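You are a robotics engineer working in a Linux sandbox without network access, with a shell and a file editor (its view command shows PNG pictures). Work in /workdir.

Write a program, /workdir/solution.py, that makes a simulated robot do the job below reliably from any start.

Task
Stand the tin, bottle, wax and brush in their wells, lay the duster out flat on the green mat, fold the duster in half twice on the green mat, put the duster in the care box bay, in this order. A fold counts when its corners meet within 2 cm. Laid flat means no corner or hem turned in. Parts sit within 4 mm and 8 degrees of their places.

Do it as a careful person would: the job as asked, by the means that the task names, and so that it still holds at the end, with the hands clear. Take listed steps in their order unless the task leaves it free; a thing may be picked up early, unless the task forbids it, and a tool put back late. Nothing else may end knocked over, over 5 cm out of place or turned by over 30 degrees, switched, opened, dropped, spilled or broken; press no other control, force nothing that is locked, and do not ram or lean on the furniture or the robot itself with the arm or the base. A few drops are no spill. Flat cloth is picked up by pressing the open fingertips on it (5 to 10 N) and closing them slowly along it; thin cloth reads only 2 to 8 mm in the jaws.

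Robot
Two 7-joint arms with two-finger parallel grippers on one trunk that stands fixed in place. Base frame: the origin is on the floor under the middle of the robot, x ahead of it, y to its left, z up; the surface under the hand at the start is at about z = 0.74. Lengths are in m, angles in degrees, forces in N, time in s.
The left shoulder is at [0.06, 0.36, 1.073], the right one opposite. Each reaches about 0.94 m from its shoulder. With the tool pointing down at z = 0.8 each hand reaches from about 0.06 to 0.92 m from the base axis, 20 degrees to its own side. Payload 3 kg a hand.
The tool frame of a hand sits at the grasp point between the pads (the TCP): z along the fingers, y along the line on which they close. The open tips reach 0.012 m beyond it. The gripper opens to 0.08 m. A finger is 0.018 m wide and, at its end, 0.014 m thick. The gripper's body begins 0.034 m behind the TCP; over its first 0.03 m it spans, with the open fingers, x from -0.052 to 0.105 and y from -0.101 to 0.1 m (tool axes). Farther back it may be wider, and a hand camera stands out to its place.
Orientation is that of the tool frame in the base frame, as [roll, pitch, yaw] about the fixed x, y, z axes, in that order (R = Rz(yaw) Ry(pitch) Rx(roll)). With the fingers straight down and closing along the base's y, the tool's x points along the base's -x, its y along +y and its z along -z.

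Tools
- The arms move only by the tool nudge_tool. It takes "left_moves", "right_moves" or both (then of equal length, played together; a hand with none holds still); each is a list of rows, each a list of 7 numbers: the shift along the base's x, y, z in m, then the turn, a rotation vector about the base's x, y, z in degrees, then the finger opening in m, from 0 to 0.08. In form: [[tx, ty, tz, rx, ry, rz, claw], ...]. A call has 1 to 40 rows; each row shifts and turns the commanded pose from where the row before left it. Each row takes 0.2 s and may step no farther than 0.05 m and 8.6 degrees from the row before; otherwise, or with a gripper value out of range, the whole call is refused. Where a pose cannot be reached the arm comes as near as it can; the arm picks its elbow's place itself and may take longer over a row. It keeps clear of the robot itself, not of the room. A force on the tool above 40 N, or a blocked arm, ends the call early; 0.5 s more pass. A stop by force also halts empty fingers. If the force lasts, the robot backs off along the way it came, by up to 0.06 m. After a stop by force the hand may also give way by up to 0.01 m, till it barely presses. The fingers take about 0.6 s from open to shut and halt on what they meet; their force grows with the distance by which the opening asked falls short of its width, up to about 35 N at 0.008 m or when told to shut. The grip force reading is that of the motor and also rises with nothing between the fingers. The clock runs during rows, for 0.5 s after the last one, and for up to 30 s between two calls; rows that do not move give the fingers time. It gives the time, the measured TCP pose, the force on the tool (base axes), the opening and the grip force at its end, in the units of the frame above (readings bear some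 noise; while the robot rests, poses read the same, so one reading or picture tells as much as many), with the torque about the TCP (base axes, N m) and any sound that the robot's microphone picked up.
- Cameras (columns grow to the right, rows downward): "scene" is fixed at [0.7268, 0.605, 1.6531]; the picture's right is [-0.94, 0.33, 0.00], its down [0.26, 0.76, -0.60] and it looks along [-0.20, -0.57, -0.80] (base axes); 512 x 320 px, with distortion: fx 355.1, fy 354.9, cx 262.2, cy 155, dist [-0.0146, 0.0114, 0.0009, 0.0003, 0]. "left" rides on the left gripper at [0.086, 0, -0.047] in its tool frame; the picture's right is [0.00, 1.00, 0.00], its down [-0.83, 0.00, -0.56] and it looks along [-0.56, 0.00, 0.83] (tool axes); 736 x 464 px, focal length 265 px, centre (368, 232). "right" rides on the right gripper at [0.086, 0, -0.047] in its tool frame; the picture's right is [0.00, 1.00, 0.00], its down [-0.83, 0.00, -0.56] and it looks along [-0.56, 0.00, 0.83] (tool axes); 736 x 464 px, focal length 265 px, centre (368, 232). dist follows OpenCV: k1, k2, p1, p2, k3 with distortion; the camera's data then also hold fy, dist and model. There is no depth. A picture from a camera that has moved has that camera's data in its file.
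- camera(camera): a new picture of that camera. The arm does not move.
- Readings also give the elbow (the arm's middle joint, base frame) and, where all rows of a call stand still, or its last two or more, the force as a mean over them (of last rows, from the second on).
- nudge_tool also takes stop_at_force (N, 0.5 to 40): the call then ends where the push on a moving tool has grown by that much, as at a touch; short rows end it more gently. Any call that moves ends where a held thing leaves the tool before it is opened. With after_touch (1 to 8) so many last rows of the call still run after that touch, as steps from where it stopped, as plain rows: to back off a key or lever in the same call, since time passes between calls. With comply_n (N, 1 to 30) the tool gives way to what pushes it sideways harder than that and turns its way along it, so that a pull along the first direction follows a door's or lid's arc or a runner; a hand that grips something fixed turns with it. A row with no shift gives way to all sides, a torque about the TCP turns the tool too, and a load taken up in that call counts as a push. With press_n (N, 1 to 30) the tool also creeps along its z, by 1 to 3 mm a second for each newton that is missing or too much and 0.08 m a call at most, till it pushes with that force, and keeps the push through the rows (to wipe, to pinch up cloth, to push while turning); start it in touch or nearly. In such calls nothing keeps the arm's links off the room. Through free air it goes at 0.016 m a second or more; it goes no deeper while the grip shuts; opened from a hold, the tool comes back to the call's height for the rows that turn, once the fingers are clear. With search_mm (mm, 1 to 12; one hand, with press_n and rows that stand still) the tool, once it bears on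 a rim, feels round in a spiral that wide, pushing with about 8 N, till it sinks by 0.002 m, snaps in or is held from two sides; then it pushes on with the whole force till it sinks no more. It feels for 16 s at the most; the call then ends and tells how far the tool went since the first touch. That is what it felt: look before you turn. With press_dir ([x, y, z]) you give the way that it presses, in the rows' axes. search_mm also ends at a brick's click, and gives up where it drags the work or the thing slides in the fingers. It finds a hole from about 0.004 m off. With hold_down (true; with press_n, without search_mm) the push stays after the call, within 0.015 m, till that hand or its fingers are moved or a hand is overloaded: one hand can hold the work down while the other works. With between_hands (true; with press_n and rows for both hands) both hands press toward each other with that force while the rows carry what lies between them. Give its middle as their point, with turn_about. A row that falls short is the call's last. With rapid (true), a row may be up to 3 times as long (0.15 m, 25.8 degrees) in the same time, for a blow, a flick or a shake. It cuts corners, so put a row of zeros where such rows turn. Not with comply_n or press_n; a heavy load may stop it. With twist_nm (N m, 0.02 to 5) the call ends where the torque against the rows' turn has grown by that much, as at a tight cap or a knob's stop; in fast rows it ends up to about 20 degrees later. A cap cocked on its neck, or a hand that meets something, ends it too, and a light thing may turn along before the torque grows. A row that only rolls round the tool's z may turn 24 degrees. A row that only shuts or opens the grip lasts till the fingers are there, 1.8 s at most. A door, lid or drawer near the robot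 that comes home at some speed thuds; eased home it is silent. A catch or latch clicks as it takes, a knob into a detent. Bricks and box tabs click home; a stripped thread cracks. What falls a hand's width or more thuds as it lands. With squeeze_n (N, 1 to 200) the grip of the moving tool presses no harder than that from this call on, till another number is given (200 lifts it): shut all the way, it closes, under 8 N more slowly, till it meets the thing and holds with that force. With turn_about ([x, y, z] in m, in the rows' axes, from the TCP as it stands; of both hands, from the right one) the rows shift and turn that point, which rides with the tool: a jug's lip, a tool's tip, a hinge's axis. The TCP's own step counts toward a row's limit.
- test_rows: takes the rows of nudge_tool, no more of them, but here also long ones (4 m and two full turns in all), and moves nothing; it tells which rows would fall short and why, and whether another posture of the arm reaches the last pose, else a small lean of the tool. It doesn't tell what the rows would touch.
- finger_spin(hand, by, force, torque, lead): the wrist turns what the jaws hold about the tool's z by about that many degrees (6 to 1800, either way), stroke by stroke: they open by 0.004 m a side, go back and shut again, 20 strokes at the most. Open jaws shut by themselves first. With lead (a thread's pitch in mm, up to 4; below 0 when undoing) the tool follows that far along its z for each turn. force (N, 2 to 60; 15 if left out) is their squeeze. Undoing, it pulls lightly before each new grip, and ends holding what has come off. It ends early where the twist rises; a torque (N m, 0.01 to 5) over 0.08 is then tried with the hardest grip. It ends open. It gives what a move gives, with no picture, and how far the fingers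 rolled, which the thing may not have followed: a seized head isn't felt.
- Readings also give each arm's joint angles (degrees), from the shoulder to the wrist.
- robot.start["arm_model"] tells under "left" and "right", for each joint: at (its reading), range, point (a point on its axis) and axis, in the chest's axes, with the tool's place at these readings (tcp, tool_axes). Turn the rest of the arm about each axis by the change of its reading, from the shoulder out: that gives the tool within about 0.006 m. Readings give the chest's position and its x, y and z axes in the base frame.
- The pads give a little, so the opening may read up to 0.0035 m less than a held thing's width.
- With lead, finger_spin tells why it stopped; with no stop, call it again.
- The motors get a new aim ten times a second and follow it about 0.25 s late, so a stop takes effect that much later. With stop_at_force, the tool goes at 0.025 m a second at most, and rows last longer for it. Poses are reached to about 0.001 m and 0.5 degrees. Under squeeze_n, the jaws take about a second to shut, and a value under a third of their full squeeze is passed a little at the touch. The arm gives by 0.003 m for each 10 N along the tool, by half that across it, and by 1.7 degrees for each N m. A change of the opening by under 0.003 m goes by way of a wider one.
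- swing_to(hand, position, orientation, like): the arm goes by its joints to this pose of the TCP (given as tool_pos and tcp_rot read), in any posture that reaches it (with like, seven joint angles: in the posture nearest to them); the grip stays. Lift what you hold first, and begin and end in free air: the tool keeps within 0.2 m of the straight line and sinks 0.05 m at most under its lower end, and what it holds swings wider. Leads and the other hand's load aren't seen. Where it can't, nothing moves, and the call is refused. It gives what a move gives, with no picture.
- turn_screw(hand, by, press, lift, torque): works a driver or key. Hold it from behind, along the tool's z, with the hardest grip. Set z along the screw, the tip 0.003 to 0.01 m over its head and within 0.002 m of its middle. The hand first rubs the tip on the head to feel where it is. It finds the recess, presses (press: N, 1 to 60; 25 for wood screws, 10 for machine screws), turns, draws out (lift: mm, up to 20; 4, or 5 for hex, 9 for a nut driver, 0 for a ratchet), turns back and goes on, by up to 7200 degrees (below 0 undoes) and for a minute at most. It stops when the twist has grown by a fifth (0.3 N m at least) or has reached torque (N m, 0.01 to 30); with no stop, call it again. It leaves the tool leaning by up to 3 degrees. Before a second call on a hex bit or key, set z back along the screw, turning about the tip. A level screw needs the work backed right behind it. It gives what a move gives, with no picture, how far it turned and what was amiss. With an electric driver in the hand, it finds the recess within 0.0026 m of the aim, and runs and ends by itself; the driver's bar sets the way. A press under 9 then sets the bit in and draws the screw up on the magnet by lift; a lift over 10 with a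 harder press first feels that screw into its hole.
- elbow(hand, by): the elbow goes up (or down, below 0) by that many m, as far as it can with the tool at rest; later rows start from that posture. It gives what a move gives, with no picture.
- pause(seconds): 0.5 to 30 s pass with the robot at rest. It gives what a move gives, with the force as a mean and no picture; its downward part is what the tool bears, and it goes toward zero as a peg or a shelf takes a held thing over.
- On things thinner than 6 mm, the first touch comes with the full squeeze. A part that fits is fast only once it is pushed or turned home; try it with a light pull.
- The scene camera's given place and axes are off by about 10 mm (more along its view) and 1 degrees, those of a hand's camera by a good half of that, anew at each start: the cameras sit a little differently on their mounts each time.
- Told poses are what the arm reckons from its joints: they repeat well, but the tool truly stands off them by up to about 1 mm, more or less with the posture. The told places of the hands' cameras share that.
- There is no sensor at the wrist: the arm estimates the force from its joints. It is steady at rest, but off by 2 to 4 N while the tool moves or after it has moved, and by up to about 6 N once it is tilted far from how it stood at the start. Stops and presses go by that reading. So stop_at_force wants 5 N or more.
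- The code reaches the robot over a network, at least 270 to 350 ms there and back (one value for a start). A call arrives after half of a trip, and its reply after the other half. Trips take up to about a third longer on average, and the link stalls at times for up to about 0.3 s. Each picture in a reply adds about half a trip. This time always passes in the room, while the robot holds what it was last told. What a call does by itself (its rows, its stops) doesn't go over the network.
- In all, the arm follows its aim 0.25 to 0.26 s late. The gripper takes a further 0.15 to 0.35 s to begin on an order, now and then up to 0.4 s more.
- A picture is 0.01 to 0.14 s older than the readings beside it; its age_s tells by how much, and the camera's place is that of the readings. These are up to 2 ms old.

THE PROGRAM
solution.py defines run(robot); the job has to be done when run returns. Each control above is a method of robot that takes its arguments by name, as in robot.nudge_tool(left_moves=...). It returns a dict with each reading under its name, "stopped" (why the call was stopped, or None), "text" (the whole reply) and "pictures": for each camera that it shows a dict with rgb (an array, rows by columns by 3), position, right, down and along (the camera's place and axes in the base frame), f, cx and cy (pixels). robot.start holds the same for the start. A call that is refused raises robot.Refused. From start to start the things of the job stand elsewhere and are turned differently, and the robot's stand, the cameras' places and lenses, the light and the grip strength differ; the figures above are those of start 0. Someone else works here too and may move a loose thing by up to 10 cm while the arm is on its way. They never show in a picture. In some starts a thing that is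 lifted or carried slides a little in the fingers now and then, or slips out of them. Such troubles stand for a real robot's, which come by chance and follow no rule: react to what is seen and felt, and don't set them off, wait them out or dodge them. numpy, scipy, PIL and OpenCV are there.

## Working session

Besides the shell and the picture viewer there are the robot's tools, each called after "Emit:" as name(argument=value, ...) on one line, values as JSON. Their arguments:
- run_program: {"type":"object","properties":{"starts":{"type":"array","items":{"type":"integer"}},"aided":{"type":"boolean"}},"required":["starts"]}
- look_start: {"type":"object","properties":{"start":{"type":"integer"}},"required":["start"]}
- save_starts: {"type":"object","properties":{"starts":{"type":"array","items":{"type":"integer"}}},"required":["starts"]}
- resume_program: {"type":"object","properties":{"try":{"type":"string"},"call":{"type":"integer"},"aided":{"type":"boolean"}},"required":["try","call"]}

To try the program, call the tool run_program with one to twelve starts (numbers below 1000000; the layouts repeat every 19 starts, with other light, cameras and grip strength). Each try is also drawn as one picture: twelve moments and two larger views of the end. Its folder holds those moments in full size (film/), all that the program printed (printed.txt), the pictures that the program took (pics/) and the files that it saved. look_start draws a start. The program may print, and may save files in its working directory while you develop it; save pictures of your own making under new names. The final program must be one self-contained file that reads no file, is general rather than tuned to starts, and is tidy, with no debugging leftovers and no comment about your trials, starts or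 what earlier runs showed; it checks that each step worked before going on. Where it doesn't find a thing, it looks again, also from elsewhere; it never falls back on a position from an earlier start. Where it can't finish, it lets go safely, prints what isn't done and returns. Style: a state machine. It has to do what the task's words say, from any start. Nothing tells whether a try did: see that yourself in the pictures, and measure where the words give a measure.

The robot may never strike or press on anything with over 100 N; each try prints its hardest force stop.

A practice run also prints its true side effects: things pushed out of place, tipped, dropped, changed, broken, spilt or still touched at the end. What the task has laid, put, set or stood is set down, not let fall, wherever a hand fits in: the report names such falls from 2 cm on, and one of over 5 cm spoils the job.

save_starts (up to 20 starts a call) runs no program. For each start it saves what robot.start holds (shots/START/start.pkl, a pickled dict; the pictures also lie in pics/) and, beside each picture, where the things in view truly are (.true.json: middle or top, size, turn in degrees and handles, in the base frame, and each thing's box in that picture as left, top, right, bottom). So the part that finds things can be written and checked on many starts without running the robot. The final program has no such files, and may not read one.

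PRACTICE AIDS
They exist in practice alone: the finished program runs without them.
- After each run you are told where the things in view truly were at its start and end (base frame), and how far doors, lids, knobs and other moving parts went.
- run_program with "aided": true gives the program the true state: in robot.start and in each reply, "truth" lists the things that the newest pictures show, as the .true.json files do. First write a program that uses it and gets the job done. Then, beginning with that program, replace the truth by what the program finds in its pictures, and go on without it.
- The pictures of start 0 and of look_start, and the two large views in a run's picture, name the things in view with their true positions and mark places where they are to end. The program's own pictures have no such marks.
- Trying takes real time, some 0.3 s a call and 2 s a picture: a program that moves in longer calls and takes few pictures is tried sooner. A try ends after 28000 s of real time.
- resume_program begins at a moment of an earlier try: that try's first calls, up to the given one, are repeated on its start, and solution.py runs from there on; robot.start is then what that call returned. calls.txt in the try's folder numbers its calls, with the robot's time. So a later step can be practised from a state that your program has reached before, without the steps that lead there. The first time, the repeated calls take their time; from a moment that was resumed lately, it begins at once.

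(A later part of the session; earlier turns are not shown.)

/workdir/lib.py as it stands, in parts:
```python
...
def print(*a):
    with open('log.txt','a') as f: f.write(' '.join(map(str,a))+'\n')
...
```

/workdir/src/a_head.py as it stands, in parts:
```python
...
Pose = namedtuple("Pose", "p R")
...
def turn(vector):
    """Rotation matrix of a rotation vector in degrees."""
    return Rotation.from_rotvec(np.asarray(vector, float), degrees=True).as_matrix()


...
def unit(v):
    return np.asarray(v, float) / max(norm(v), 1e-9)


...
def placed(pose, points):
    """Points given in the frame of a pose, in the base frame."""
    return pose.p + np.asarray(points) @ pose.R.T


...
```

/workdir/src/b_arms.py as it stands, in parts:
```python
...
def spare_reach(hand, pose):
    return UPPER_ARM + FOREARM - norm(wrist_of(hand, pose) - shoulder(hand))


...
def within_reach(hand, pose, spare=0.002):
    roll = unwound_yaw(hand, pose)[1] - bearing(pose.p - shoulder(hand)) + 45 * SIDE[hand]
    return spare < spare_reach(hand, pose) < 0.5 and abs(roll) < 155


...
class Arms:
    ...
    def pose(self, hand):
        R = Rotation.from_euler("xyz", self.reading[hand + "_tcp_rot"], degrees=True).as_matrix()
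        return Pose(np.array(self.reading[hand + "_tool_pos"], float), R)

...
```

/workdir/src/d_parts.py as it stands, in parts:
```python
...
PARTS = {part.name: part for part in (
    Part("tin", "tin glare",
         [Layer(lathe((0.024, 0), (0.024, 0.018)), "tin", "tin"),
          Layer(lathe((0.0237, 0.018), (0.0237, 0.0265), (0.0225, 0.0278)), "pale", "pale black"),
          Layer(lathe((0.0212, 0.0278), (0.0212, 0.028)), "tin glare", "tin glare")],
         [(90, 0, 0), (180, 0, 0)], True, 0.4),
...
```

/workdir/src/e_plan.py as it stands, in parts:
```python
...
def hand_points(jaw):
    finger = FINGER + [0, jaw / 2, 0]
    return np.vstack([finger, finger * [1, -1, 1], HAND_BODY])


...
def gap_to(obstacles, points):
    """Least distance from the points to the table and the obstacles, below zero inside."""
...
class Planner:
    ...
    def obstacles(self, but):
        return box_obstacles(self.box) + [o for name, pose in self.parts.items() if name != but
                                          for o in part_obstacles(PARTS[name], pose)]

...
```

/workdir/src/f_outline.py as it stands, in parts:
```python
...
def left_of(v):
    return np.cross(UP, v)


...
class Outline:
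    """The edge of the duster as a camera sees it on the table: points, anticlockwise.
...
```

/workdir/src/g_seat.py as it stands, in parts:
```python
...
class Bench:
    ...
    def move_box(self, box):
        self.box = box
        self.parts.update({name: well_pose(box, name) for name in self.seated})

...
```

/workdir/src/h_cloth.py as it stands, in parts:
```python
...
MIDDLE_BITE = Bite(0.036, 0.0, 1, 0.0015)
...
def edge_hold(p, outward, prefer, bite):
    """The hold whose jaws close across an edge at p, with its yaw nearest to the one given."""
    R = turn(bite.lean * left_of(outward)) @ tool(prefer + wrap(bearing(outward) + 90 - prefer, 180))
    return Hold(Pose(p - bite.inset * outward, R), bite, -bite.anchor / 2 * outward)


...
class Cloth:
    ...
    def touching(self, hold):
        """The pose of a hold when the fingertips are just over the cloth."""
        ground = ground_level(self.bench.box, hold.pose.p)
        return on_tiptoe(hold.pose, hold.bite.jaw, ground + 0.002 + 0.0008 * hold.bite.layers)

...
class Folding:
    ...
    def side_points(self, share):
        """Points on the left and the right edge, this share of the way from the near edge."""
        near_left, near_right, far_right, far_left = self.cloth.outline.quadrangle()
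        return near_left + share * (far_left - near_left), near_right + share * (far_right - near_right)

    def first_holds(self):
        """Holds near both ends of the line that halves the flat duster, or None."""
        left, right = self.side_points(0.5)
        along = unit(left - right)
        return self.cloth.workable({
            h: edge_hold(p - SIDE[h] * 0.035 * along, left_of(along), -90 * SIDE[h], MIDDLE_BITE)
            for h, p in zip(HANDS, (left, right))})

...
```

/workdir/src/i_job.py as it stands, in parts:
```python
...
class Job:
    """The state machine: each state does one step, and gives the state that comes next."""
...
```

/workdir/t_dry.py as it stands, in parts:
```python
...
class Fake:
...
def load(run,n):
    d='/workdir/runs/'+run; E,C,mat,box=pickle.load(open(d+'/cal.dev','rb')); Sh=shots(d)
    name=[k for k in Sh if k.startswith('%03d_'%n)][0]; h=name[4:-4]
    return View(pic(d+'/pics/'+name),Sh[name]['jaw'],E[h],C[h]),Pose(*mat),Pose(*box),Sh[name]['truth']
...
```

```bash
cd /workdir; sed -n 280,390p src/h_cloth.py; cat src/f_outline.py
```

```text
# A way to lift the duster by both hands: its middle will hang `aside` to the left of them, and
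# its lower end `depth` below them.
Lift = namedtuple("Lift", "worth holds is_hem aside depth")
HANGING = SQUARE - 0.03


class Spreading:
    """Opens the duster by hanging it between both hands, at last by the two ends of one hem."""

    def __init__(self, cloth):
        self.cloth, self.arms = cloth, cloth.arms

    def choose(self):
        """The most promising lift that the hands can make, or None."""
        cloth = self.cloth
        for lift in sorted((*self.hem_lifts(), *self.tip_lifts()), key=lambda lift: -lift.worth):
            left, right = (lift.holds[h].pose.p for h in HANDS)
            if (abs(wrap(bearing(left - right) - 90)) < 80 and norm(left - right) > LEAST_SPAN - 0.01
                    and max(map(cloth.misses_at, (left, right))) < 3):
                holds = cloth.workable(lift.holds, lambda poses: self.rise(lift, poses))
                if holds:
                    return lift._replace(holds=holds)

    def step(self):
        cloth, outline = self.cloth, self.cloth.outline
        self.arms.park("left")
        lift = self.choose()
        if lift:
            log('ACT', 'hem' if lift.is_hem else 'tip', *[h.pose.p[:2] for h in lift.holds.values()], round(lift.worth, 3))  # DEV
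            return self.lay_by_two(lift)
        tips = sorted(outline.tips(), key=lambda p: 0.1 * cloth.misses_at(p) - norm(p - outline.middle))
        for hand, p, flip in itertools.product(("right", "left"), tips, (1, -1)):
            holds = cloth.workable({hand: self.tip_hold(p, unit(outline.jut(p)), flip)})
            if holds:
                log('ACT drag', p[:2])  # DEV
                cloth.pinch(holds)
                return cloth.draw_out()
        raise Setback("the duster is out of reach")

    def unfold(self):
        """Pinch up the top layer of the twice folded duster by its loose corner, and draw it out."""
        cloth = self.cloth
        _, corner, _, closed = cloth.outline.quadrangle()
        hold = Hold(Pose(corner + 0.055 * unit(closed - corner), tool(0)), PEEL_BITE._replace(layers=4))
        holds = cloth.workable({"right": hold}) or cloth.workable({"left": hold})
        if holds:
            cloth.pinch(holds)
            cloth.draw_out()

    def slide(self):
        """Draw the flat duster into place on the mat, by fingertips near its leading edge."""
        cloth, outline = self.cloth, self.cloth.outline
        near = np.clip(0.46 - cloth.bench.mat.p[0], 0.022 - MAT_HALF, 0.07 - MAT_HALF)
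        shift = at_height(cloth.on_mat(near + SQUARE / 2, min(0.02, cloth.leftward())) - outline.middle, 0)
        lead = next(p for p in outline.middle + np.arange(0.2, -0.1, -0.005)[:, None] * unit(shift)
                    if outline.depth(p) > 0.03)
        hold = Hold(Pose(lead, tool(wrap(bearing(shift), 180))), FINGERTIPS._replace(jaw=0.04))
        hand = max(HANDS, key=lambda h: spare_reach(h, Pose(hold.pose.p + shift, hold.pose.R)))
        cloth.rub({hand: hold}, lambda low: [{hand: low[hand].p + shift, "step": 0.006}], 5)

    def lies_open(self):
        """Whether the duster lies so nearly flat that fingertips can do the rest."""
        outline = self.cloth.outline
        excess = outline.sides() - SQUARE
        return outline.area > 0.88 * SQUARE ** 2 and -0.033 < excess.min() and excess.max() < 0.014

    def slack(self):
        """A left and a right corner of the open duster that are too near, and by how much; or None."""
        outline = self.cloth.outline
        ring, skew, (near, _, far, _) = outline.quadrangle(), outline.skew(), SQUARE - outline.sides()
        if abs(skew) > SHEARED:
            return ring[[0, 2] if skew > 0 else [3, 1]], abs(skew)
        if max(near, far) > 0.012:
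            return ring[[0, 1] if near > far else [3, 2]], max(near, far)

    def stretch(self, more):
        """Take the slack out of the open duster, by fingertips near the two corners."""
        cloth, middle, (ends, slack) = self.cloth, self.cloth.outline.middle, self.slack()
        pull = (0.6 * slack + more) / 2 * unit(ends[0] - ends[1])

        def fingertips(hand, p):
            yaw = bearing(p - shoulder(hand)) - 180 * SIDE[hand] * (p[0] > middle[0])
            return Hold(Pose(p, tool(yaw)), FINGERTIPS)

        for inset in (0.05, 0.07, 0.09, 0.11):
            holds = cloth.workable({h: fingertips(h, p + inset * unit(middle - p)) for h, p in zip(HANDS, ends)})
            if holds:
                log('stretch', inset, slack * 1000, more * 1000, ends[:, :2])  # DEV
                return cloth.rub(holds, lambda low: [{h: low[h].p + s * SIDE[h] * pull for h in HANDS}
                                                     for s in np.linspace(0.2, 1, 5)], 10)

    def turn_out(self):
        """Stroke the corner of the open duster that is most turned in, from the inside out."""
        cloth, outline = self.cloth, self.cloth.outline
        corner = outline.quadrangle()[np.argmax(outline.gaps())]
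        outward = unit(corner - outline.middle)
        for hand, flip in itertools.product(("right", "left"), (0, 180)):
            start = edge_hold(corner, outward, flip - 45 * SIDE[hand], CORNER_STROKE)
            end = Hold(Pose(start.pose.p - start.bite.inset * start.slide, start.pose.R),
                       start.bite._replace(jaw=start.bite.inset))
            holds = cloth.workable({hand: end})
            if holds:
                log('turn out', hand, corner[:2])  # DEV
                return cloth.stroke(hand, start._replace(pose=Pose(start.pose.p, holds[hand].pose.R)))

    def tip_hold(self, p, outward, flip=1):
        """The hold whose jaws close across a tip of the duster; deeper where one has failed."""
        inset = TIP_BITE.inset + 0.012 * self.cloth.misses_at(p - TIP_BITE.inset * outward)
        return Hold(Pose(p - inset * outward, tool(bearing(-flip * outward))), TIP_BITE)



# ------------------------------------------------------------------ the duster's outline

SQUARE = 0.298
# `arms` point from the corner along its two edges, `runs` tell how far these go on straight.
Corner = namedtuple("Corner", "p angle arms runs blunt")


def left_of(v):
    return np.cross(UP, v)


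def crossing(a, u, b, v):
    """Where the level line through a along u meets the one through b along v."""
    return a + u * ((b - a) @ left_of(v)) / (u @ left_of(v))


class Outline:
    """The edge of the duster as a camera sees it on the table: points, anticlockwise.

    `rumples` is the area well inside the edge over which the shading changes sharply.
    """

    GAP = 0.0015

    def __init__(self, view, middle, half):
        chart = Chart(middle, half, 0.001)
        blue, seen = chart.draw(view, view.blueness())
        contours = cv2.findContours(np.uint8((blue > 0) & seen), cv2.RETR_EXTERNAL,
                                    cv2.CHAIN_APPROX_NONE)[0]
        contour = max(contours, key=cv2.contourArea, default=None)
        self.area = 0 if contour is None else cv2.contourArea(contour) * chart.cell ** 2
        if self.area < 0.0004:
            raise Setback("the duster is not in sight")
        pixels = contour[::-1 if cv2.contourArea(contour, True) > 0 else 1, 0]
        cut = ~ndimage.binary_erosion(seen, iterations=3)[pixels[:, 1], pixels[:, 0]]
        ring = ndimage.gaussian_filter1d(chart.place(pixels), 1.2, axis=0, mode="wrap")
        length = np.r_[0, np.cumsum(np.linalg.norm(np.diff(ring, axis=0), axis=1))]
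        at = np.arange(0, length[-1], self.GAP)
        self.points = np.stack([np.interp(at, length, c) for c in ring.T], 1)
        self.true = np.interp(at, length, cut) == 0
        self.whole, self.eye = self.true.all(), view.eye.p
        inside = cv2.drawContours(np.zeros(blue.shape, np.uint8), [contour], 0, 1, cv2.FILLED)
        shade = cv2.GaussianBlur(chart.draw(view, np.log(view.image.sum(2) + 12))[0], (0, 0), 1.5)
        slopes = np.hypot(*np.gradient(shade))[cv2.distanceTransform(inside, cv2.DIST_L2, 3) > 22]
        self.rumples = (slopes > 0.02).sum() * chart.cell ** 2
        moments = cv2.moments(contour)
        self.middle = chart.place(np.array([moments["m10"], moments["m01"]]) / moments["m00"])

    def corners(self):
        """The places where the edge turns outwards by more than 50 degrees, in their order."""
        ahead, behind = (np.roll(self.points, k, 0) - self.points for k in (-14, 14))
        angles = np.degrees(np.arctan2(np.cross(ahead, behind)[:, 2], (ahead * behind).sum(1))) % 360
        angles = angles + 1e-6 * np.arange(len(angles))
        tips = (angles == ndimage.minimum_filter1d(angles, 25, mode="wrap")) & (angles < 130)
        return [self._corner(k) for k in np.nonzero(tips & self.true)[0]]

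    def _corner(self, k):
        tip, lines = self.points[k], []
        for way in (1, -1):
            arm = self.points[(k + way * np.arange(5, 215)) % len(self.points)]
            for end in range(12, len(arm)):
                chord = arm[end] - arm[0]
                if abs((arm[:end] - arm[0]) @ left_of(unit(chord))).max() > 0.003 + 0.015 * norm(chord):
                    break
            start = arm[:min(40, max(12, end - 5))]
            along = np.linalg.svd(start - start.mean(0), full_matrices=False)[2][0]
            along *= np.sign(along @ (arm[11] - arm[0]))
            lines.append((start.mean(0), along, norm(arm[end] - tip)))
        (a, u, _), (b, v, _) = lines
        angle = (bearing(v) - bearing(u)) % 360
        p = crossing(a, u, b, v) if 60 < angle < 120 else tip
        return Corner(p, angle, (u, v), (lines[0][2], lines[1][2]), norm(p - tip))

    def tips(self):
        """The points of the edge that stand out farthest in some direction."""
        hull = cv2.approxPolyDP(cv2.convexHull(np.float32(self.points[:, :2])), 0.008, True)[:, 0]
        return [self.nearest(at_height(p, self.middle[2])) for p in hull]

    def depth(self, p):
        """How far inside the edge a point lies."""
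        return cv2.pointPolygonTest(np.float32(self.points[:, :2] * 1000), tuple(1000 * p[:2]), True) / 1000

    def nearest(self, p):
        return self.points[np.argmin(np.linalg.norm(self.points - p, axis=1))]

    def jut(self, tip):
        """From the mean of the edge round a tip to the tip: the longer, the sharper it is."""
        k = np.argmin(np.linalg.norm(self.points - tip, axis=1))
        return self.points[k] - self.points[np.arange(k - 30, k + 31) % len(self.points)].mean(0)

    def quadrangle(self):
        """Corners of four lines that are fitted to the edge, anticlockwise from near left."""
        ring = np.c_[cv2.boxPoints(cv2.minAreaRect(np.float32(self.points[:, :2]))), self.points[:4, 2]]
        ring = ring[np.argsort([(bearing(p - ring.mean(0)) - 90) % 360 for p in ring])]
        sides = []
        for a, b in zip(ring, np.roll(ring, -1, 0)):
            along, across = unit(b - a), left_of(unit(b - a))
            s, t = (self.points - a) @ along, (self.points - a) @ across
            own = (abs(s - norm(b - a) / 2) < norm(b - a) / 2 - 0.015) & (t < 0.03)
            slope, offset = np.polyfit(s[own], t[own], 1) if own.sum() > 10 else (0, 0)
            sides.append((a + offset * across, unit(along + slope * across)))
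        return np.array([crossing(*sides[k - 1], *sides[k]) for k in range(4)])

    def sides(self):
        """The lengths of the quadrangle's near, right, far and left sides."""
        ring = self.quadrangle()
        return np.linalg.norm(ring - np.roll(ring, -1, 0), axis=1)

    def gaps(self):
        """How far the edge stays from each corner of the quadrangle."""
        return -np.array([self.depth(p) for p in self.quadrangle()])

    def skew(self):
        """How far the quadrangle's far side is sheared to the left of its near one."""
        ring = self.quadrangle()
        return (norm(ring[1] - ring[3]) - norm(ring[0] - ring[2])) / np.sqrt(2)

    def shift_to(self, other, spot, shift=np.zeros(3), radius=0.045):
        """How far the edge near a spot has to move to lie on that of another outline."""
        near = self.points[np.linalg.norm((self.points - spot)[:, :2], axis=1) < radius]
        edge = other.points[other.true]
        if len(near) == 0 or len(edge) == 0:
            return shift, np.inf
        tree = cKDTree(edge)
        for _ in range(30):
            distance, nearest = tree.query(near + shift)
            weights = 1 / (1 + (distance / max(2 * np.median(distance), 0.002)) ** 2) ** 2
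            shift = shift + np.average(edge[nearest] - near - shift, 0, weights)
        return at_height(shift, 0), np.median(distance)

    def correction(self, close, spot):
        """How far the edge near a spot is from where this outline has it, told by a closer one.

        An edge that stands up from the table shows in different places from the two cameras.
        """
        if norm((self.nearest(spot) - spot)[:2]) > 0.04:
            return np.zeros(3)
        shift, misfit = self.shift_to(close, spot)
        slant, close_slant = (at_height(spot - o.eye, 0) / (o.eye - spot)[2] for o in (self, close))
        apart = close_slant - slant
        height = np.clip(shift @ apart / (apart @ apart + 0.02), 0, 0.03)
        log('correction', shift * 1000, misfit * 1000, height * 1000)  # DEV
        if misfit > 0.008 or norm(shift - height * apart) > 0.022:
            raise Setback("the duster is not where it was")
        return shift - height * close_slant


def is_square(corner, slack=12):
    return abs(corner.angle - 90) < slack and min(corner.runs) > 0.035 and corner.blunt < 0.008
```

```bash
cd /workdir; grep -v -E '^cloth|^\s*$' runs/056_start105/printed.txt | cut -c1-220 | grep -n -E 'insert|search|seated|SETB|ACT|sides|skew|foot|slid' | head -90
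```

```text
(no output)
```

```bash
cd /workdir; ls runs/056_start105 | head -20; cat show.sh; cat src/devbase.py; ./show.sh '056_start105' 'insert|search|seated|SETB|ACT|sides|foot' 70 | cut -c1-200
```

```text
cal.dev
calls.txt
film
film.png
log.txt
pics
printed.txt
shots.pkl
solution.py
#!/bin/bash
# show.sh run-glob : the log lines that are not robot calls (plus stopped calls)
for d in $(ls -d runs/$1 | sort -V); do echo "== $d"; grep -v '^#[0-9]* pic' $d/log.txt | grep -E -v '^#.*(\] +|\} )$' | sed -E 's/([0-9]\.[0-9]{3})[0-9]+/\1/g; s/, /,/g' | grep -E "${2:-.}" | cut -c1-${3:-200}; done


import os, re, time, pickle
def log(*a):
    with open('log.txt','a') as f: f.write(' '.join(str(np.round(x,4).tolist()) if isinstance(x,(np.ndarray,float)) else str(x) for x in a)+'\n')
def start_no(): return int(re.findall(r'start(\d+)',os.getcwd())[-1])
class Spy:
    def __init__(s,robot):
        s.r=robot; s.start=robot.start; s.Refused=robot.Refused; s.n=0; s.last=robot.start; s.truth={}; s.note(robot.start); s.t0=time.time()
    def note(s,o):
        for t in o.get('truth',[]): s.truth[t['name']]=t
    def __getattr__(s,name):
        def f(**k):
            o=getattr(s.r,name)(**k); s.n+=1; s.note(o)
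            if name=='camera':
                d=s.truth.get('duster')
                import glob
                fs=sorted(glob.glob('pics/*.png'))
                log(f"#{s.n} pic {os.path.basename(fs[-1]) if fs else ''}")
                if fs:
                    with open('shots.pkl','ab') as g: pickle.dump(dict(file=fs[-1],n=s.n,truth=dict(s.truth),now=[t['name'] for t in o.get('truth',[])],jaw=s.last.get(k['camera']+'_width',0.08)),g)
            elif name=='test_rows':
                if 'short' in o['text']: log(f"#{s.n} test",o['text'][:200])
            else:
                s.last=o
                for h in HANDS:
                    if h+'_moves' in k or name!='nudge_tool':
                        log(f"#{s.n} t={o['t']} r={time.time()-s.t0:.0f} {h} {o[h+'_tool_pos']} rot {o[h+'_tcp_rot']} F {o[h+'_ft_force']} w {o[h+'_width']} q {[round(x) for x in o[h+'_joint angles']]}",{a:b for a,b in k.items() if 'moves' not in a} or '',o['stopped'] or '')
            return o
        return f

TN={'tin':'dubbin tin','bottle':'oil bottle','wax':'wax block','brush':'horsehair brush'}
def off_truth(robot,part,pose):
    t=robot.truth.get(TN[part.name])
    if pose is None or t is None: return None if pose is None else np.round(pose.p,4).tolist()
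    c=placed(pose,part.middle); return 'ERR',np.round((c-t['centre'])*1e3,1).tolist()+([] if part.is_round else [round(wrap(bearing(pose.R[:,0])-t['yaw']-90,180),1)])+([] if pose.R[2,2]>0.9 else ['LYING'])
def log_cloth(robot):
    d=robot.truth.get('duster')
    if d:
        c=np.array(d['own_corners']); D=np.linalg.norm(c[:,None]-c,axis=2)*1e3
        log('   TRUE',d['lies_open'],d['own_corners'],'top',d['top_z'],'' if np.sort(D.ravel())[7]>60 else f'all {D.max():.0f}' if D.max()<100 else f'pairs {np.sort(D.ravel())[4:8:2].round()}')
def dev_pic(robot,c): robot.camera(camera=c)
def restore(B,d):
    B.errors,B.casts,mat,box=pickle.load(open(f'/workdir/runs/{d}/cal.dev','rb')); B.mat,B.box=Pose(*mat),Pose(*box)
def pop_variant():
    L=open('/workdir/queue.txt').read().strip().split('\n'); open('/workdir/queue.txt','w').write('\n'.join(L[1:])+'\n'); log('VARIANT',L[0]); print(L[0]); return {**dict(skip=1,setbacks=1,layings=0),**eval('dict('+L[0]+')')}
def variant():
    L=eval(open('/workdir/variants.txt').read()); v={**L.get('all',{}),**L.get(start_no(),{})}; log('VARIANT',v); return v
== runs/056_start105
seated? tin 0.011 [-0.760,-0.247,-0.010] ('ERR',[270.0,-84.2,6.0])
seated? bottle 0.064 [-0.503,0.232,-0.007] ('ERR',[342.8,15.3,6.0])
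seated? wax 0.0 [-0.491,0.908,-0.006] ('ERR',[326.7,22.3,6.0,-15.1])
seated? brush 0.0 [-0.836,1.672,-0.010] ('ERR',[212.6,149.2,6.0,89.9])
inserted [-0.701,1.048,6.572] [0.0,0.0,6.0]
seated? tin 0.501 [-0.445,0.006,-0.003] ('ERR',[1.1,0.6,0.0])
seated? bottle 0.041 [-0.284,-0.074,-0.002] ('ERR',[342.8,16.1,6.0])
seated? wax 0.0 [-0.266,-0.594,-0.003] ('ERR',[326.6,23.1,6.0,-15.2])
seated? brush 0.0 [0.026,0.250,0.000] ('ERR',[212.4,150.0,6.0,89.8])
inserted [-0.458,2.082,11.860] [0.0,0.0,0.0]
#41 t=89.5 r=156 left [0.876,0.064,0.796] rot [180.0,-35.3,-15.0] F [0
searched [-0.958,0.382,-0.239] t: 89.5
seated? tin 0.468 [-0.406,-0.041,-0.003] ('ERR',[1.0,0.9,0.0])
seated? bottle 0.544 [-0.414,0.662,-0.001] ('ERR',[1.8,0.4,0.0])
seated? wax 0.0 [-0.467,-0.633,-0.005] ('ERR',[326.6,23.4,6.0,-15.2])
seated? brush 0.0 [-0.008,0.221,0.000] ('ERR',[212.4,150.3,6.0,89.8])
SETBACK stopped in row 7 (left hand): the held thing left the tool; th
seated? tin 0.528 [0.580,0.259,0.004] ('ERR',[0.4,1.2,0.0])
seated? bottle 0.479 [-0.089,0.634,-0.000] ('ERR',[1.2,0.7,0.0])
seated? wax 0.0 [-0.273,0.757,-0.002] ('ERR',[348.1,26.7,6.0,-15.2])
seated? brush 0.0 [-0.1,0.296,-0.001] ('ERR',[211.9,150.6,6.0,89.8])
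inserted [0.558,-0.269,10.774] [0.0,0.0,0.0]
#71 t=150.7 r=257 left [0.866,0.010,0.787] rot [179.7,-51.9,0.3] F [0.
searched [-1.341,-2.269,3.974] t: 150.7
inserted [0.672,-0.17,9.896] [0.0,0.0,0.0]
#77 t=160.8 r=274 left [0.866,0.012,0.788] rot [179.6,-47.5,0.3] F [-0
searched [-0.128,-0.87,3.596] t: 160.8
seated? tin 0.502 [-0.451,0.247,-0.002] ('ERR',[0.1,1.3,0.0])
seated? bottle 0.491 [-0.068,0.793,-0.000] ('ERR',[-0.1,0.8,0.0])
seated? wax 0.426 [0.054,0.030,-0.000] ('ERR',[0.8,0.8,-5.0,-0.1])
seated? brush 0.001 [-0.313,0.115,-0.002] ('ERR',[211.6,150.7,6.0,89.9
inserted [-0.067,0.572,12.318] [0.0,0.0,0.0]
#96 t=202.7 r=338 right [0.861,-0.039,0.781] rot [179.7,-37.1,0.1] F [
searched [1.132,-4.427,0.118] t: 202.7
seated? tin 0.528 [-0.464,0.106,-0.003] ('ERR',[0.2,1.5,0.0])
seated? bottle 0.502 [-0.075,0.624,-0.000] ('ERR',[0.2,1.0,0.0])
seated? wax 0.332 [0.038,-0.005,0.000] ('ERR',[1.1,1.0,-5.0,-0.0])
seated? brush 0.275 [0.456,0.766,0.000] ('ERR',[-0.9,0.9,0.0,-0.0])
sides 0 [-182.314,-100.503,-184.27,-66.050] 0.245 corner gaps [6,44,18
ACT tip [0.677,-0.229] [0.813,-0.355] 0.29
foot -0.23 0.026 0.0
sides 0 [34.574,-110.788,6.868,-70.519] 0.402 corner gaps [183,33,15,7
ACT tip [0.618,-0.199] [0.767,-0.382] 0.366
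foot -0.23 0.025 0.0
sides 0 [-5.295,-3.924,-5.724,-2.060] 0.969 corner gaps [5,4,0,5] rump
ACT stretch
sides 0 [-2.307,-4.080,-8.675,-2.246] 0.969 corner gaps [4,7,0,5] rump
ACT stretch
sides 0 [-7.307,-4.517,-5.056,-8.571] 0.956 corner gaps [3,3,3,3] rump
ACT stretch
sides 0 [-7.578,-6.845,-10.386,-9.773] 0.940 corner gaps [2,7,0,7] rum
sides 0 [-7.578,-6.845,-10.386,-9.773] 0.940 corner gaps [2,7,0,7] rum
ACT hem [0.535,-0.121] [0.514,-0.349] 0.452
foot -0.23 0.037 0.0
sides 0 [-2.157,-1.291,-13.347,-0.234] 0.970 corner gaps [3,5,1,3] rum
ACT stretch
sides 0 [-1.688,-3.387,-3.256,-1.470] 0.983 corner gaps [2,4,3,2] rump
sides 0 [-1.688,-3.387,-3.256,-1.470] 0.983 corner gaps [2,4,3,2] rump
ACT slide
sides 0 [-5.636,-1.198,-5.342,-0.397] 0.977 corner gaps [3,3,3,4] rump
sides 0 [-5.636,-1.198,-5.342,-0.397] 0.977 corner gaps [3,3,3,4] rump
ACT hem [0.569,-0.122] [0.562,-0.353] 0.452
foot -0.23 0.038 0.0
sides 0 [-0.993,-0.510,-5.976,-1.019] 0.984 corner gaps [5,3,3,5] rump
sides 0 [-0.993,-0.510,-5.976,-1.019] 0.984 corner gaps [5,3,3,5] rump
ACT slide
sides 0 [-5.149,0.284,-2.111,-0.636] 0.985 corner gaps [4,3,5,6] rumpl
sides 0 [-5.149,0.284,-2.111,-0.636] 0.985 corner gaps [4,3,5,6] rumpl
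ACT hem [0.571,-0.126] [0.566,-0.357] 0.452
foot -0.23 0.038 0.0
sides 0 [-0.390,-0.454,-8.612,0.808] 0.985 corner gaps [3,5,1,4] rumpl
sides 0 [-0.390,-0.454,-8.612,0.808] 0.985 corner gaps [3,5,1,4] rumpl
ACT slide
sides 0 [-3.461,-0.884,-3.463,0.812] 0.987 corner gaps [3,4,1,4] rumpl
sides 0 [-3.461,-0.884,-3.463,0.812] 0.987 corner gaps [3,4,1,4] rumpl
ACT hem [0.570,-0.122] [0.564,-0.355] 0.453
foot -0.23 0.039 0.0
sides 0 [0.400,2.172,-6.488,-1.545] 0.989 corner gaps [4,4,4,5] rumple
sides 0 [0.400,2.172,-6.488,-1.545] 0.989 corner gaps [4,4,4,5] rumple
ACT slide
sides 0 [-3.108,1.406,-2.240,-1.382] 0.989 corner gaps [4,3,5,6] rumpl
sides 0 [-3.108,1.406,-2.240,-1.382] 0.989 corner gaps [4,3,5,6] rumpl
ACT hem [0.571,-0.124] [0.565,-0.359] 0.453
foot -0.23 0.040 0.0
sides 0 [-2.104,-2.913,-4.207,2.131] 0.987 corner gaps [4,2,1,5] rumpl
sides 0 [-2.104,-2.913,-4.207,2.131] 0.987 corner gaps [4,2,1,5] rumpl
ACT slide
sides 0 [-4.039,-0.283,-1.680,0.934] 0.990 corner gaps [3,3,1,4] rumpl
sides 0 [-4.039,-0.283,-1.680,0.934] 0.990 corner gaps [3,3,1,4] rumpl
ACT hem [0.572,-0.120] [0.562,-0.353] 0.453
foot -0.23 0.039 0.0
sides 0 [1.305,2.438,-6.498,-0.660] 0.993 corner gaps [4,3,4,5] rumple
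sides 0 [1.305,2.438,-6.498,-0.660] 0.993 corner gaps [4,3,4,5] rumple
ACT slide
sides 0 [-2.805,1.494,-1.732,-0.925] 0.991 corner gaps [4,3,4,6] rumpl
sides 0 [-2.805,1.494,-1.732,-0.925] 0.991 corner gaps [4,3,4,6] rumpl
ACT hem [0.571,-0.123] [0.564,-0.358] 0.453
foot -0.23 0.040 0.0
sides 0 [-1.176,-1.264,-4.336,2.262] 0.992 corner gaps [4,4,2,4] rumpl
sides 0 [-1.176,-1.264,-4.336,2.262] 0.992 corner gaps [4,4,2,4] rumpl
ACT slide
sides 0 [-3.408,-0.494,-1.839,1.192] 0.991 corner gaps [4,3,2,4] rumpl
sides 0 [-3.408,-0.494,-1.839,1.192] 0.991 corner gaps [4,3,2,4] rumpl
ACT hem [0.572,-0.122] [0.563,-0.355] 0.452
foot -0.23 0.039 0.0
sides 0 [1.303,0.775,-6.501,0.089] 0.991 corner gaps [4,3,3,6] rumples
sides 0 [1.303,0.775,-6.501,0.089] 0.991 corner gaps [4,3,3,6] rumples
ACT slide
sides 0 [-2.901,0.319,-2.080,-0.274] 0.990 corner gaps [4,3,4,7] rumpl
sides 0 [-2.901,0.319,-2.080,-0.274] 0.990 corner gaps [4,3,4,7] rumpl
ACT hem [0.572,-0.122] [0.564,-0.356] 0.453
foot -0.23 0.040 0.0
sides 0 [-1.52,-1.870,-4.208,2.735] 0.991 corner gaps [4,4,2,3] rumple
sides 0 [-1.52,-1.870,-4.208,2.735] 0.991 corner gaps [4,4,2,3] rumple
ACT slide
sides 0 [-3.840,-1.515,-1.689,1.439] 0.989 corner gaps [4,3,2,4] rumpl
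sides 0 [-3.840,-1.515,-1.689,1.439] 0.989 corner gaps [4,3,2,4] rumpl
```

```bash
cd /workdir; cat t_dry.py; grep -n -E 'pic|ACT|outline|test' runs/056_start105/log.txt | sed -n 60,110p | cut -c1-260; cat src/b_arms.py | sed -n 1,158p
```

```text
import sys,os,pickle,re
os.chdir('/tmp'); sys.path.insert(0,'/workdir')
from dv import pic
import solution as S
from solution import *
S.log=lambda *a: print('   ',*[np.round(x,3) if isinstance(x,(np.ndarray,float)) else x for x in a]) if a[0] in('stretch','turn out') else None
S.log_cloth=lambda r:None
def shots(d):
    out={}
    with open(d+'/shots.pkl','rb') as f:
        while True:
            try: s=pickle.load(f); out[os.path.basename(s['file'])]=s
            except EOFError: return out
class Fake:
    def __init__(s):
        s.start={}
        for h in HANDS: s.start.update({h+'_tool_pos':PARK[h].p,h+'_tcp_rot':Rotation.from_matrix(PARK[h].R).as_euler('xyz',degrees=True),h+'_width':0.08,h+'_joint angles':PARK_JOINTS,h+'_ft_force':0})
        s.r=dict(s.start,stopped=None); s.calls=0
    def test_rows(s,**k): return {'text':'ok'}
    def nudge_tool(s,**k):
        s.calls+=1; s.r=dict(s.r)
        for h in HANDS:
            for row in k.get(h+'_moves',[]):
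                assert norm(row[:3])<=0.05 and norm(row[3:6])<=8.6
                s.r[h+'_tool_pos']=s.r[h+'_tool_pos']+np.array(row[:3]); s.r[h+'_width']=row[6]
                s.r[h+'_tcp_rot']=Rotation.from_matrix(turn(row[3:6])@Rotation.from_euler('xyz',s.r[h+'_tcp_rot'],degrees=True).as_matrix()).as_euler('xyz',degrees=True)
            if 'press_n' in k and h+'_moves' in k: print('      press',h,s.r[h+'_tool_pos'].round(3),s.r[h+'_tcp_rot'].round(),s.r[h+'_width'])
        return s.r
def load(run,n):
    d='/workdir/runs/'+run; E,C,mat,box=pickle.load(open(d+'/cal.dev','rb')); Sh=shots(d)
    name=[k for k in Sh if k.startswith('%03d_'%n)][0]; h=name[4:-4]
    return View(pic(d+'/pics/'+name),Sh[name]['jaw'],E[h],C[h]),Pose(*mat),Pose(*box),Sh[name]['truth']
if __name__=='__main__':
  for a in sys.argv[1:]:
    run,sel=a.split('=')
    for n in sel.split(','):
        v,mat,box,_=load(run,int(n)); J=Job(Fake()); J.bench.mat=mat; J.bench.seated=set(PARTS); J.bench.move_box(box)
        J.cloth.outline=o=Outline(v,mat.p-[0.08,0,-0.003],0.42); J.cloth.look=lambda:None
        st=J.judge_duster()
        if st==J.judge_flatness: st=st()
        print(run,n,mat.p.round(2)[:2],st.__name__,'skew',round(o.skew()*1e3))
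        if st in (J.turn_out_corner,J.stretch_duster): st()
409:#188 pic 228_right.png
410:outline 0.9657 False [([0.504, -0.4], 93, [0.29, 0.3], 1), ([0.797, -0.4], 95, [0.28, 0.29], 2), ([0.799, -0.115], 96, [0.29, 0.13], 2), ([0.511, -0.103], 89, [0.3, 0.29], 2)]
413:#190 pic 230_right.png
414:outline 0.9709 True [([0.504, -0.401], 93, [0.29, 0.3], 2), ([0.797, -0.401], 95, [0.29, 0.29], 1), ([0.801, -0.112], 92, [0.29, 0.29], 1), ([0.511, -0.101], 87, [0.3, 0.29], 3)]
418:ACT stretch
432:#198 pic 239_right.png
433:outline 0.9775 False [([0.505, -0.398], 94, [0.29, 0.3], 1), ([0.796, -0.404], 95, [0.29, 0.29], 3), ([0.802, -0.111], 94, [0.29, 0.29], 1)]
436:#200 pic 241_right.png
437:outline 0.9786 False [([0.797, -0.403], 96, [0.29, 0.29], 2), ([0.804, -0.112], 95, [0.29, 0.29], 2), ([0.513, -0.103], 91, [0.3, 0.29], 2)]
440:#202 pic 243_right.png
441:outline 0.9831 True [([0.505, -0.398], 93, [0.29, 0.3], 2), ([0.797, -0.403], 96, [0.29, 0.29], 2), ([0.805, -0.109], 91, [0.29, 0.29], 0), ([0.514, -0.101], 88, [0.3, 0.29], 3)]
446:ACT slide
454:#208 pic 250_right.png
455:outline 0.9779 True [([0.549, -0.398], 95, [0.29, 0.29], 2), ([0.842, -0.408], 96, [0.29, 0.29], 0), ([0.85, -0.116], 93, [0.29, 0.29], 1), ([0.558, -0.107], 90, [0.29, 0.29], 2)]
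460:ACT hem [0.569, -0.1226] [0.5626, -0.3536] 0.452
463:#211 pic 253_left.png
466:#212 pic 254_right.png
495:#224 pic 268_right.png
496:outline 0.9832 False [([0.502, -0.401], 93, [0.29, 0.3], 1), ([0.794, -0.407], 94, [0.29, 0.29], 1), ([0.798, -0.115], 95, [0.28, 0.29], 3)]
499:#226 pic 270_right.png
500:outline 0.9845 True [([0.502, -0.404], 90, [0.29, 0.3], 4), ([0.794, -0.409], 92, [0.29, 0.29], 2), ([0.799, -0.115], 95, [0.29, 0.29], 2), ([0.509, -0.103], 91, [0.3, 0.29], 3)]
505:ACT slide
513:#232 pic 276_right.png
514:outline 0.9856 True [([0.553, -0.402], 94, [0.29, 0.29], 2), ([0.846, -0.412], 93, [0.3, 0.29], 2), ([0.851, -0.116], 95, [0.29, 0.3], 2), ([0.561, -0.108], 90, [0.29, 0.29], 4)]
519:ACT hem [0.5715, -0.1261] [0.5662, -0.3572] 0.452
522:#235 pic 280_left.png
525:#236 pic 281_right.png
552:#247 pic 293_right.png
553:outline 0.9775 False [([0.499, -0.396], 93, [0.29, 0.28], 1), ([0.79, -0.404], 94, [0.29, 0.29], 1), ([0.799, -0.112], 94, [0.28, 0.29], 1)]
556:#249 pic 295_right.png
557:outline 0.9781 False [([0.79, -0.405], 92, [0.29, 0.29], 2), ([0.8, -0.114], 95, [0.29, 0.29], 2), ([0.509, -0.098], 90, [0.3, 0.29], 2)]
560:#251 pic 297_right.png
561:outline 0.985 True [([0.499, -0.396], 94, [0.29, 0.3], 2), ([0.792, -0.404], 93, [0.29, 0.29], 2), ([0.801, -0.111], 92, [0.29, 0.3], 2), ([0.51, -0.096], 88, [0.3, 0.29], 3)]
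566:ACT slide
574:#257 pic 303_right.png
575:outline 0.9874 True [([0.551, -0.4], 96, [0.29, 0.29], 2), ([0.843, -0.412], 93, [0.3, 0.29], 1), ([0.852, -0.115], 91, [0.29, 0.3], 1), ([0.56, -0.107], 91, [0.29, 0.29], 3)]
580:ACT hem [0.5705, -0.1223] [0.5641, -0.3559] 0.453
583:#260 pic 307_left.png
586:#261 pic 308_right.png
615:#273 pic 321_right.png
616:outline 0.9845 False [([0.5, -0.401], 89, [0.29, 0.3], 3), ([0.795, -0.407], 94, [0.29, 0.29], 1), ([0.797, -0.115], 97, [0.28, 0.29], 2), ([0.514, -0.101], 93, [0.3, 0.28], 3)]
619:#275 pic 323_right.png
620:outline 0.9874 False [([0.501, -0.402], 89, [0.29, 0.3], 3), ([0.796, -0.41], 91, [0.29, 0.29], 2), ([0.798, -0.115], 97, [0.29, 0.29], 2), ([0.511, -0.101], 90, [0.3, 0.29], 3)]
623:#277 pic 325_right.png
624:outline 0.9897 True [([0.5, -0.401], 90, [0.3, 0.3], 3), ([0.797, -0.405], 95, [0.29, 0.3], 1), ([0.8, -0.115], 96, [0.29, 0.29], 3), ([0.511, -0.099], 87, [0.3, 0.29], 4)]
629:ACT slide
637:#283 pic 331_right.png
638:outline 0.9893 True [([0.552, -0.404], 91, [0.29, 0.3], 2), ([0.848, -0.412], 93, [0.3, 0.29], 2), ([0.849, -0.116], 97, [0.29, 0.3], 3), ([0.561, -0.107], 90, [0.29, 0.29], 3)]
643:ACT hem [0.5715, -0.1247] [0.5655, -0.3591] 0.453
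646:#286 pic 335_left.png
649:#287 pic 336_right.png


# ------------------------------------------------------------------ arms

UPPER_ARM, FOREARM, WRIST_OFFSET, WRIST_TO_TCP = 0.3266, 0.3928, 0.088, 0.207


def shoulder(hand):
    return np.array([0.06, 0.36 * SIDE[hand], 1.073])


def wrist_of(hand, pose):
    """The wrist centre: on a ring round the tool's axis, on the side of the shoulder."""
    z = pose.R[:, 2]
    ring = pose.p - WRIST_TO_TCP * z
    home = shoulder(hand) - ring
    return ring + WRIST_OFFSET * unit(home - (home @ z) * z)


def spare_reach(hand, pose):
    return UPPER_ARM + FOREARM - norm(wrist_of(hand, pose) - shoulder(hand))


def unwound_yaw(hand, pose):
    """Tilt and yaw of a pose, the yaw on the branch that the last joint can reach."""
    tilt, yaw = tilt_and_yaw(pose.R)
    middle = bearing(pose.p - shoulder(hand)) - 45 * SIDE[hand]
    return tilt, middle + wrap(yaw - middle)


def blend(hand, a, b, shares):
    (tilt_a, yaw_a), (tilt_b, yaw_b) = unwound_yaw(hand, a), unwound_yaw(hand, b)
    return [Pose(a.p + s * (b.p - a.p),
                 turn(tilt_a + s * (tilt_b - tilt_a)) @ tool(yaw_a + s * (yaw_b - yaw_a)))
            for s in shares]


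def swept_angle(hand, a, b):
    poses = blend(hand, a, b, np.linspace(0, 1, 9))
    return 8 * max(norm(turn_of(v.R @ u.R.T)) for u, v in zip(poses, poses[1:]))


def elbow_of(hand, wrist):
    """The elbow when it stands straight above the line from the shoulder to the wrist."""
    line = wrist - shoulder(hand)
    along = np.clip((norm(line) ** 2 + UPPER_ARM ** 2 - FOREARM ** 2) / (2 * norm(line)),
                    -UPPER_ARM, UPPER_ARM)
    lift = unit(np.cross(np.cross(line, UP), line)) * np.sqrt(UPPER_ARM ** 2 - along ** 2)
    return shoulder(hand) + along * unit(line) + lift


def within_reach(hand, pose, spare=0.002):
    roll = unwound_yaw(hand, pose)[1] - bearing(pose.p - shoulder(hand)) + 45 * SIDE[hand]
    return spare < spare_reach(hand, pose) < 0.5 and abs(roll) < 155


def raised(pose, by):
    return Pose(pose.p + by * UP, pose.R)


def still(hand, rows=2):
    """A way point that lets the arm settle."""
    return {hand: None, "rows": rows}


PARK = {h: Pose(np.array([0.4, 0.58 * SIDE[h], 1.02]), tool(-45 * SIDE[h])) for h in HANDS}
PARK_JOINTS = [-33, -21, 0, 149, 0, 53, -78]
CLEAR_Z = 0.9


class Arms:
    """Turns way points into rows, and keeps the newest readings and the commanded poses."""

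    def __init__(self, robot):
        self.robot = robot
        self.reading = robot.start
        self.aim = {h: self.pose(h) for h in HANDS}
        self.jaw = {h: float(np.clip(self.width(h), 0, 0.08)) for h in HANDS}

    def pose(self, hand):
        R = Rotation.from_euler("xyz", self.reading[hand + "_tcp_rot"], degrees=True).as_matrix()
        return Pose(np.array(self.reading[hand + "_tool_pos"], float), R)

    def width(self, hand):
        return self.reading[hand + "_width"]

    def _rows(self, way, step, degrees):
        hands = [h for h in HANDS if any(h in point or h + "_jaw" in point for point in way)]
        aim, jaw, rows = dict(self.aim), dict(self.jaw), {h + "_moves": [] for h in hands}
        for point in way:
            goal = {h: aim[h] if point.get(h) is None else point[h] for h in hands}
            goal = {h: g if isinstance(g, Pose) else Pose(np.array(g, float), aim[h].R)
                    for h, g in goal.items()}
            count = max(max(norm(goal[h].p - aim[h].p) / point.get("step", step),
                            swept_angle(h, aim[h], goal[h]) / degrees) for h in hands)
            count = max(int(np.ceil(count - 1e-6)), point.get("rows", 1))
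            for h in hands:
                jaw[h] = float(np.clip(point.get(h + "_jaw", jaw[h]), 0, 0.08))
                poses = blend(h, aim[h], goal[h], np.linspace(0, 1, count + 1))
                rows[h + "_moves"] += [
                    [*map(float, v.p - u.p), *map(float, turn_of(v.R @ u.R.T)), jaw[h]]
                    for u, v in zip(poses, poses[1:])]
                aim[h] = goal[h]
        return rows, {h: aim[h] for h in hands}, jaw

    def feel(self, *way, step=0.049, **options):
        """Go through the way points; gives why the move was stopped, or None.

        A way point maps "left" and "right" to a pose or a position, "left_jaw" and
        "right_jaw" to an opening, and may set its own "step" and least number of "rows".
        """
        rows, aim, self.jaw = self._rows(way, step, 8.3)
        for first in range(0, max(map(len, rows.values())), 40):
            part = {name: moves[first:first + 40] for name, moves in rows.items()}
            self.reading = self.robot.nudge_tool(**part, **options)
            if self.reading["stopped"]:
                break
        for h in HANDS if self.reading["stopped"] else aim:
            now = self.pose(h)
            as_asked = not self.reading["stopped"] and "press_n" not in options and (
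                norm(now.p - aim[h].p) < 0.003 and norm(turn_of(now.R @ aim[h].R.T)) < 1.5)
            self.aim[h] = aim[h] if as_asked else now
        return self.reading["stopped"]

    def move(self, *way, **options):
        """Like feel, for a move that has to arrive."""
        goals = self._rows(way, 1, 180)[1]
        stopped = self.feel(*way, **options)
        if stopped:
            raise Setback(stopped)
        for hand, goal in goals.items():
            if norm(self.pose(hand).p - goal.p) > 0.012:
                raise Setback(f"the {hand} arm fell short")

    def can_follow(self, *way):
        rows = self._rows([{h: point[h] for h in HANDS if h in point} for point in way], 0.3, 45)[0]
        return "short" not in self.robot.test_rows(**rows)["text"]

    def overhead(self, **goals):
        """Way points that take hands to their goals over the top of everything on the table."""
        def lifted(poses):
            return {h: raised(poses[h], max(0.0, CLEAR_Z - poses[h].p[2])) for h in goals}

        return [lifted(self.aim), lifted(goals), goals]

    def park(self, *hands):
        """Move hands out of the way, and untwist their arms there."""
        away = {h: PARK[h] for h in hands if norm(self.aim[h].p - PARK[h].p) > 0.02}
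        if away:
            self.feel(*self.overhead(**away))
        for hand in hands:
            joints = np.array(self.reading[hand + "_joint angles"])
            if abs(joints - PARK_JOINTS).max() > 30:
                angles = Rotation.from_matrix(PARK[hand].R).as_euler("xyz", degrees=True)
                self.reading = self.robot.swing_to(
                    hand=hand, position=PARK[hand].p.tolist(), orientation=angles.tolist(),
                    like=PARK_JOINTS)
                self.aim[hand] = self.pose(hand)
```

```bash
cd /workdir; cat > t_fh.py <<'E'
from t_dry import *
v,mat,box,_=load('056_start105',276); J=Job(Fake()); J.bench.mat=mat; J.bench.seated=set(PARTS); J.bench.move_box(box)
J.cloth.outline=o=Outline(v,mat.p-[0.08,0,-0.003],0.42)
print(mat.p, J.folding.first_holds())
C=J.cloth
left,right=J.folding.side_points(0.5); along=unit(left-right)
for ins in (0.035,0.025,0.02):
  hold=edge_hold(left-ins*along,left_of(along),-90,MIDDLE_BITE)
  for lean in (0,9,18,27,36,-9,-18,-27,-36):
    h=hold._replace(pose=Pose(hold.pose.p,turn(lean*hold.pose.R[:,1])@hold.pose.R)); low=C.touching(h)
    print(ins,lean,low.p.round(3),round(spare_reach('left',low),3),within_reach('left',low,0.005),round(gap_to(C.obstacles(),placed(low,hand_points(h.bite.jaw))),3))
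E
python3 t_fh.py; grep -h -c 'ACT fold1' runs/*_start{10,29,48,105}/log.txt 2>/dev/null; ls -d runs/*_start{10,29,48,105} 2>/dev/null
```

```text
[ 0.72754381 -0.28074466  0.74      ] None
0.035 0 [ 0.706 -0.148  0.755] -0.023 False 0.003
0.035 9 [ 0.706 -0.148  0.756] -0.042 False 0.003
0.035 18 [ 0.706 -0.148  0.757] -0.063 False 0.003
0.035 27 [ 0.706 -0.148  0.758] -0.085 False 0.003
0.035 36 [ 0.706 -0.148  0.758] -0.108 False 0.003
0.035 -9 [ 0.706 -0.148  0.756] -0.006 False 0.003
0.035 -18 [ 0.706 -0.148  0.757] 0.008 True 0.001
0.035 -27 [ 0.706 -0.148  0.76 ] 0.02 True -0.003
0.035 -36 [ 0.706 -0.148  0.777] 0.032 True -0.003
0.025 0 [ 0.706 -0.138  0.755] -0.017 False 0.003
0.025 9 [ 0.706 -0.138  0.756] -0.036 False 0.003
0.025 18 [ 0.706 -0.138  0.757] -0.057 False 0.003
0.025 27 [ 0.706 -0.138  0.758] -0.079 False 0.003
0.025 36 [ 0.706 -0.138  0.758] -0.101 False 0.003
0.025 -9 [ 0.706 -0.138  0.756] -0.0 False 0.003
0.025 -18 [ 0.706 -0.138  0.757] 0.014 True 0.003
0.025 -27 [ 0.706 -0.138  0.76 ] 0.025 True -0.003
0.025 -36 [ 0.706 -0.138  0.777] 0.037 True -0.003
0.02 0 [ 0.706 -0.133  0.755] -0.014 False 0.003
0.02 9 [ 0.706 -0.133  0.756] -0.033 False 0.003
0.02 18 [ 0.706 -0.133  0.757] -0.053 False 0.003
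0.02 27 [ 0.706 -0.133  0.758] -0.075 False 0.003
0.02 36 [ 0.706 -0.133  0.758] -0.098 False 0.003
0.02 -9 [ 0.706 -0.133  0.756] 0.002 False 0.003
0.02 -18 [ 0.706 -0.133  0.757] 0.016 True 0.003
0.02 -27 [ 0.706 -0.133  0.76 ] 0.028 True -0.003
0.02 -36 [ 0.706 -0.133  0.777] 0.039 True -0.003
0
0
0
0
0
1
0
runs/008_start29
runs/009_start10
runs/010_start10
runs/042_start10
runs/044_start48
runs/055_start48
runs/056_start105
```

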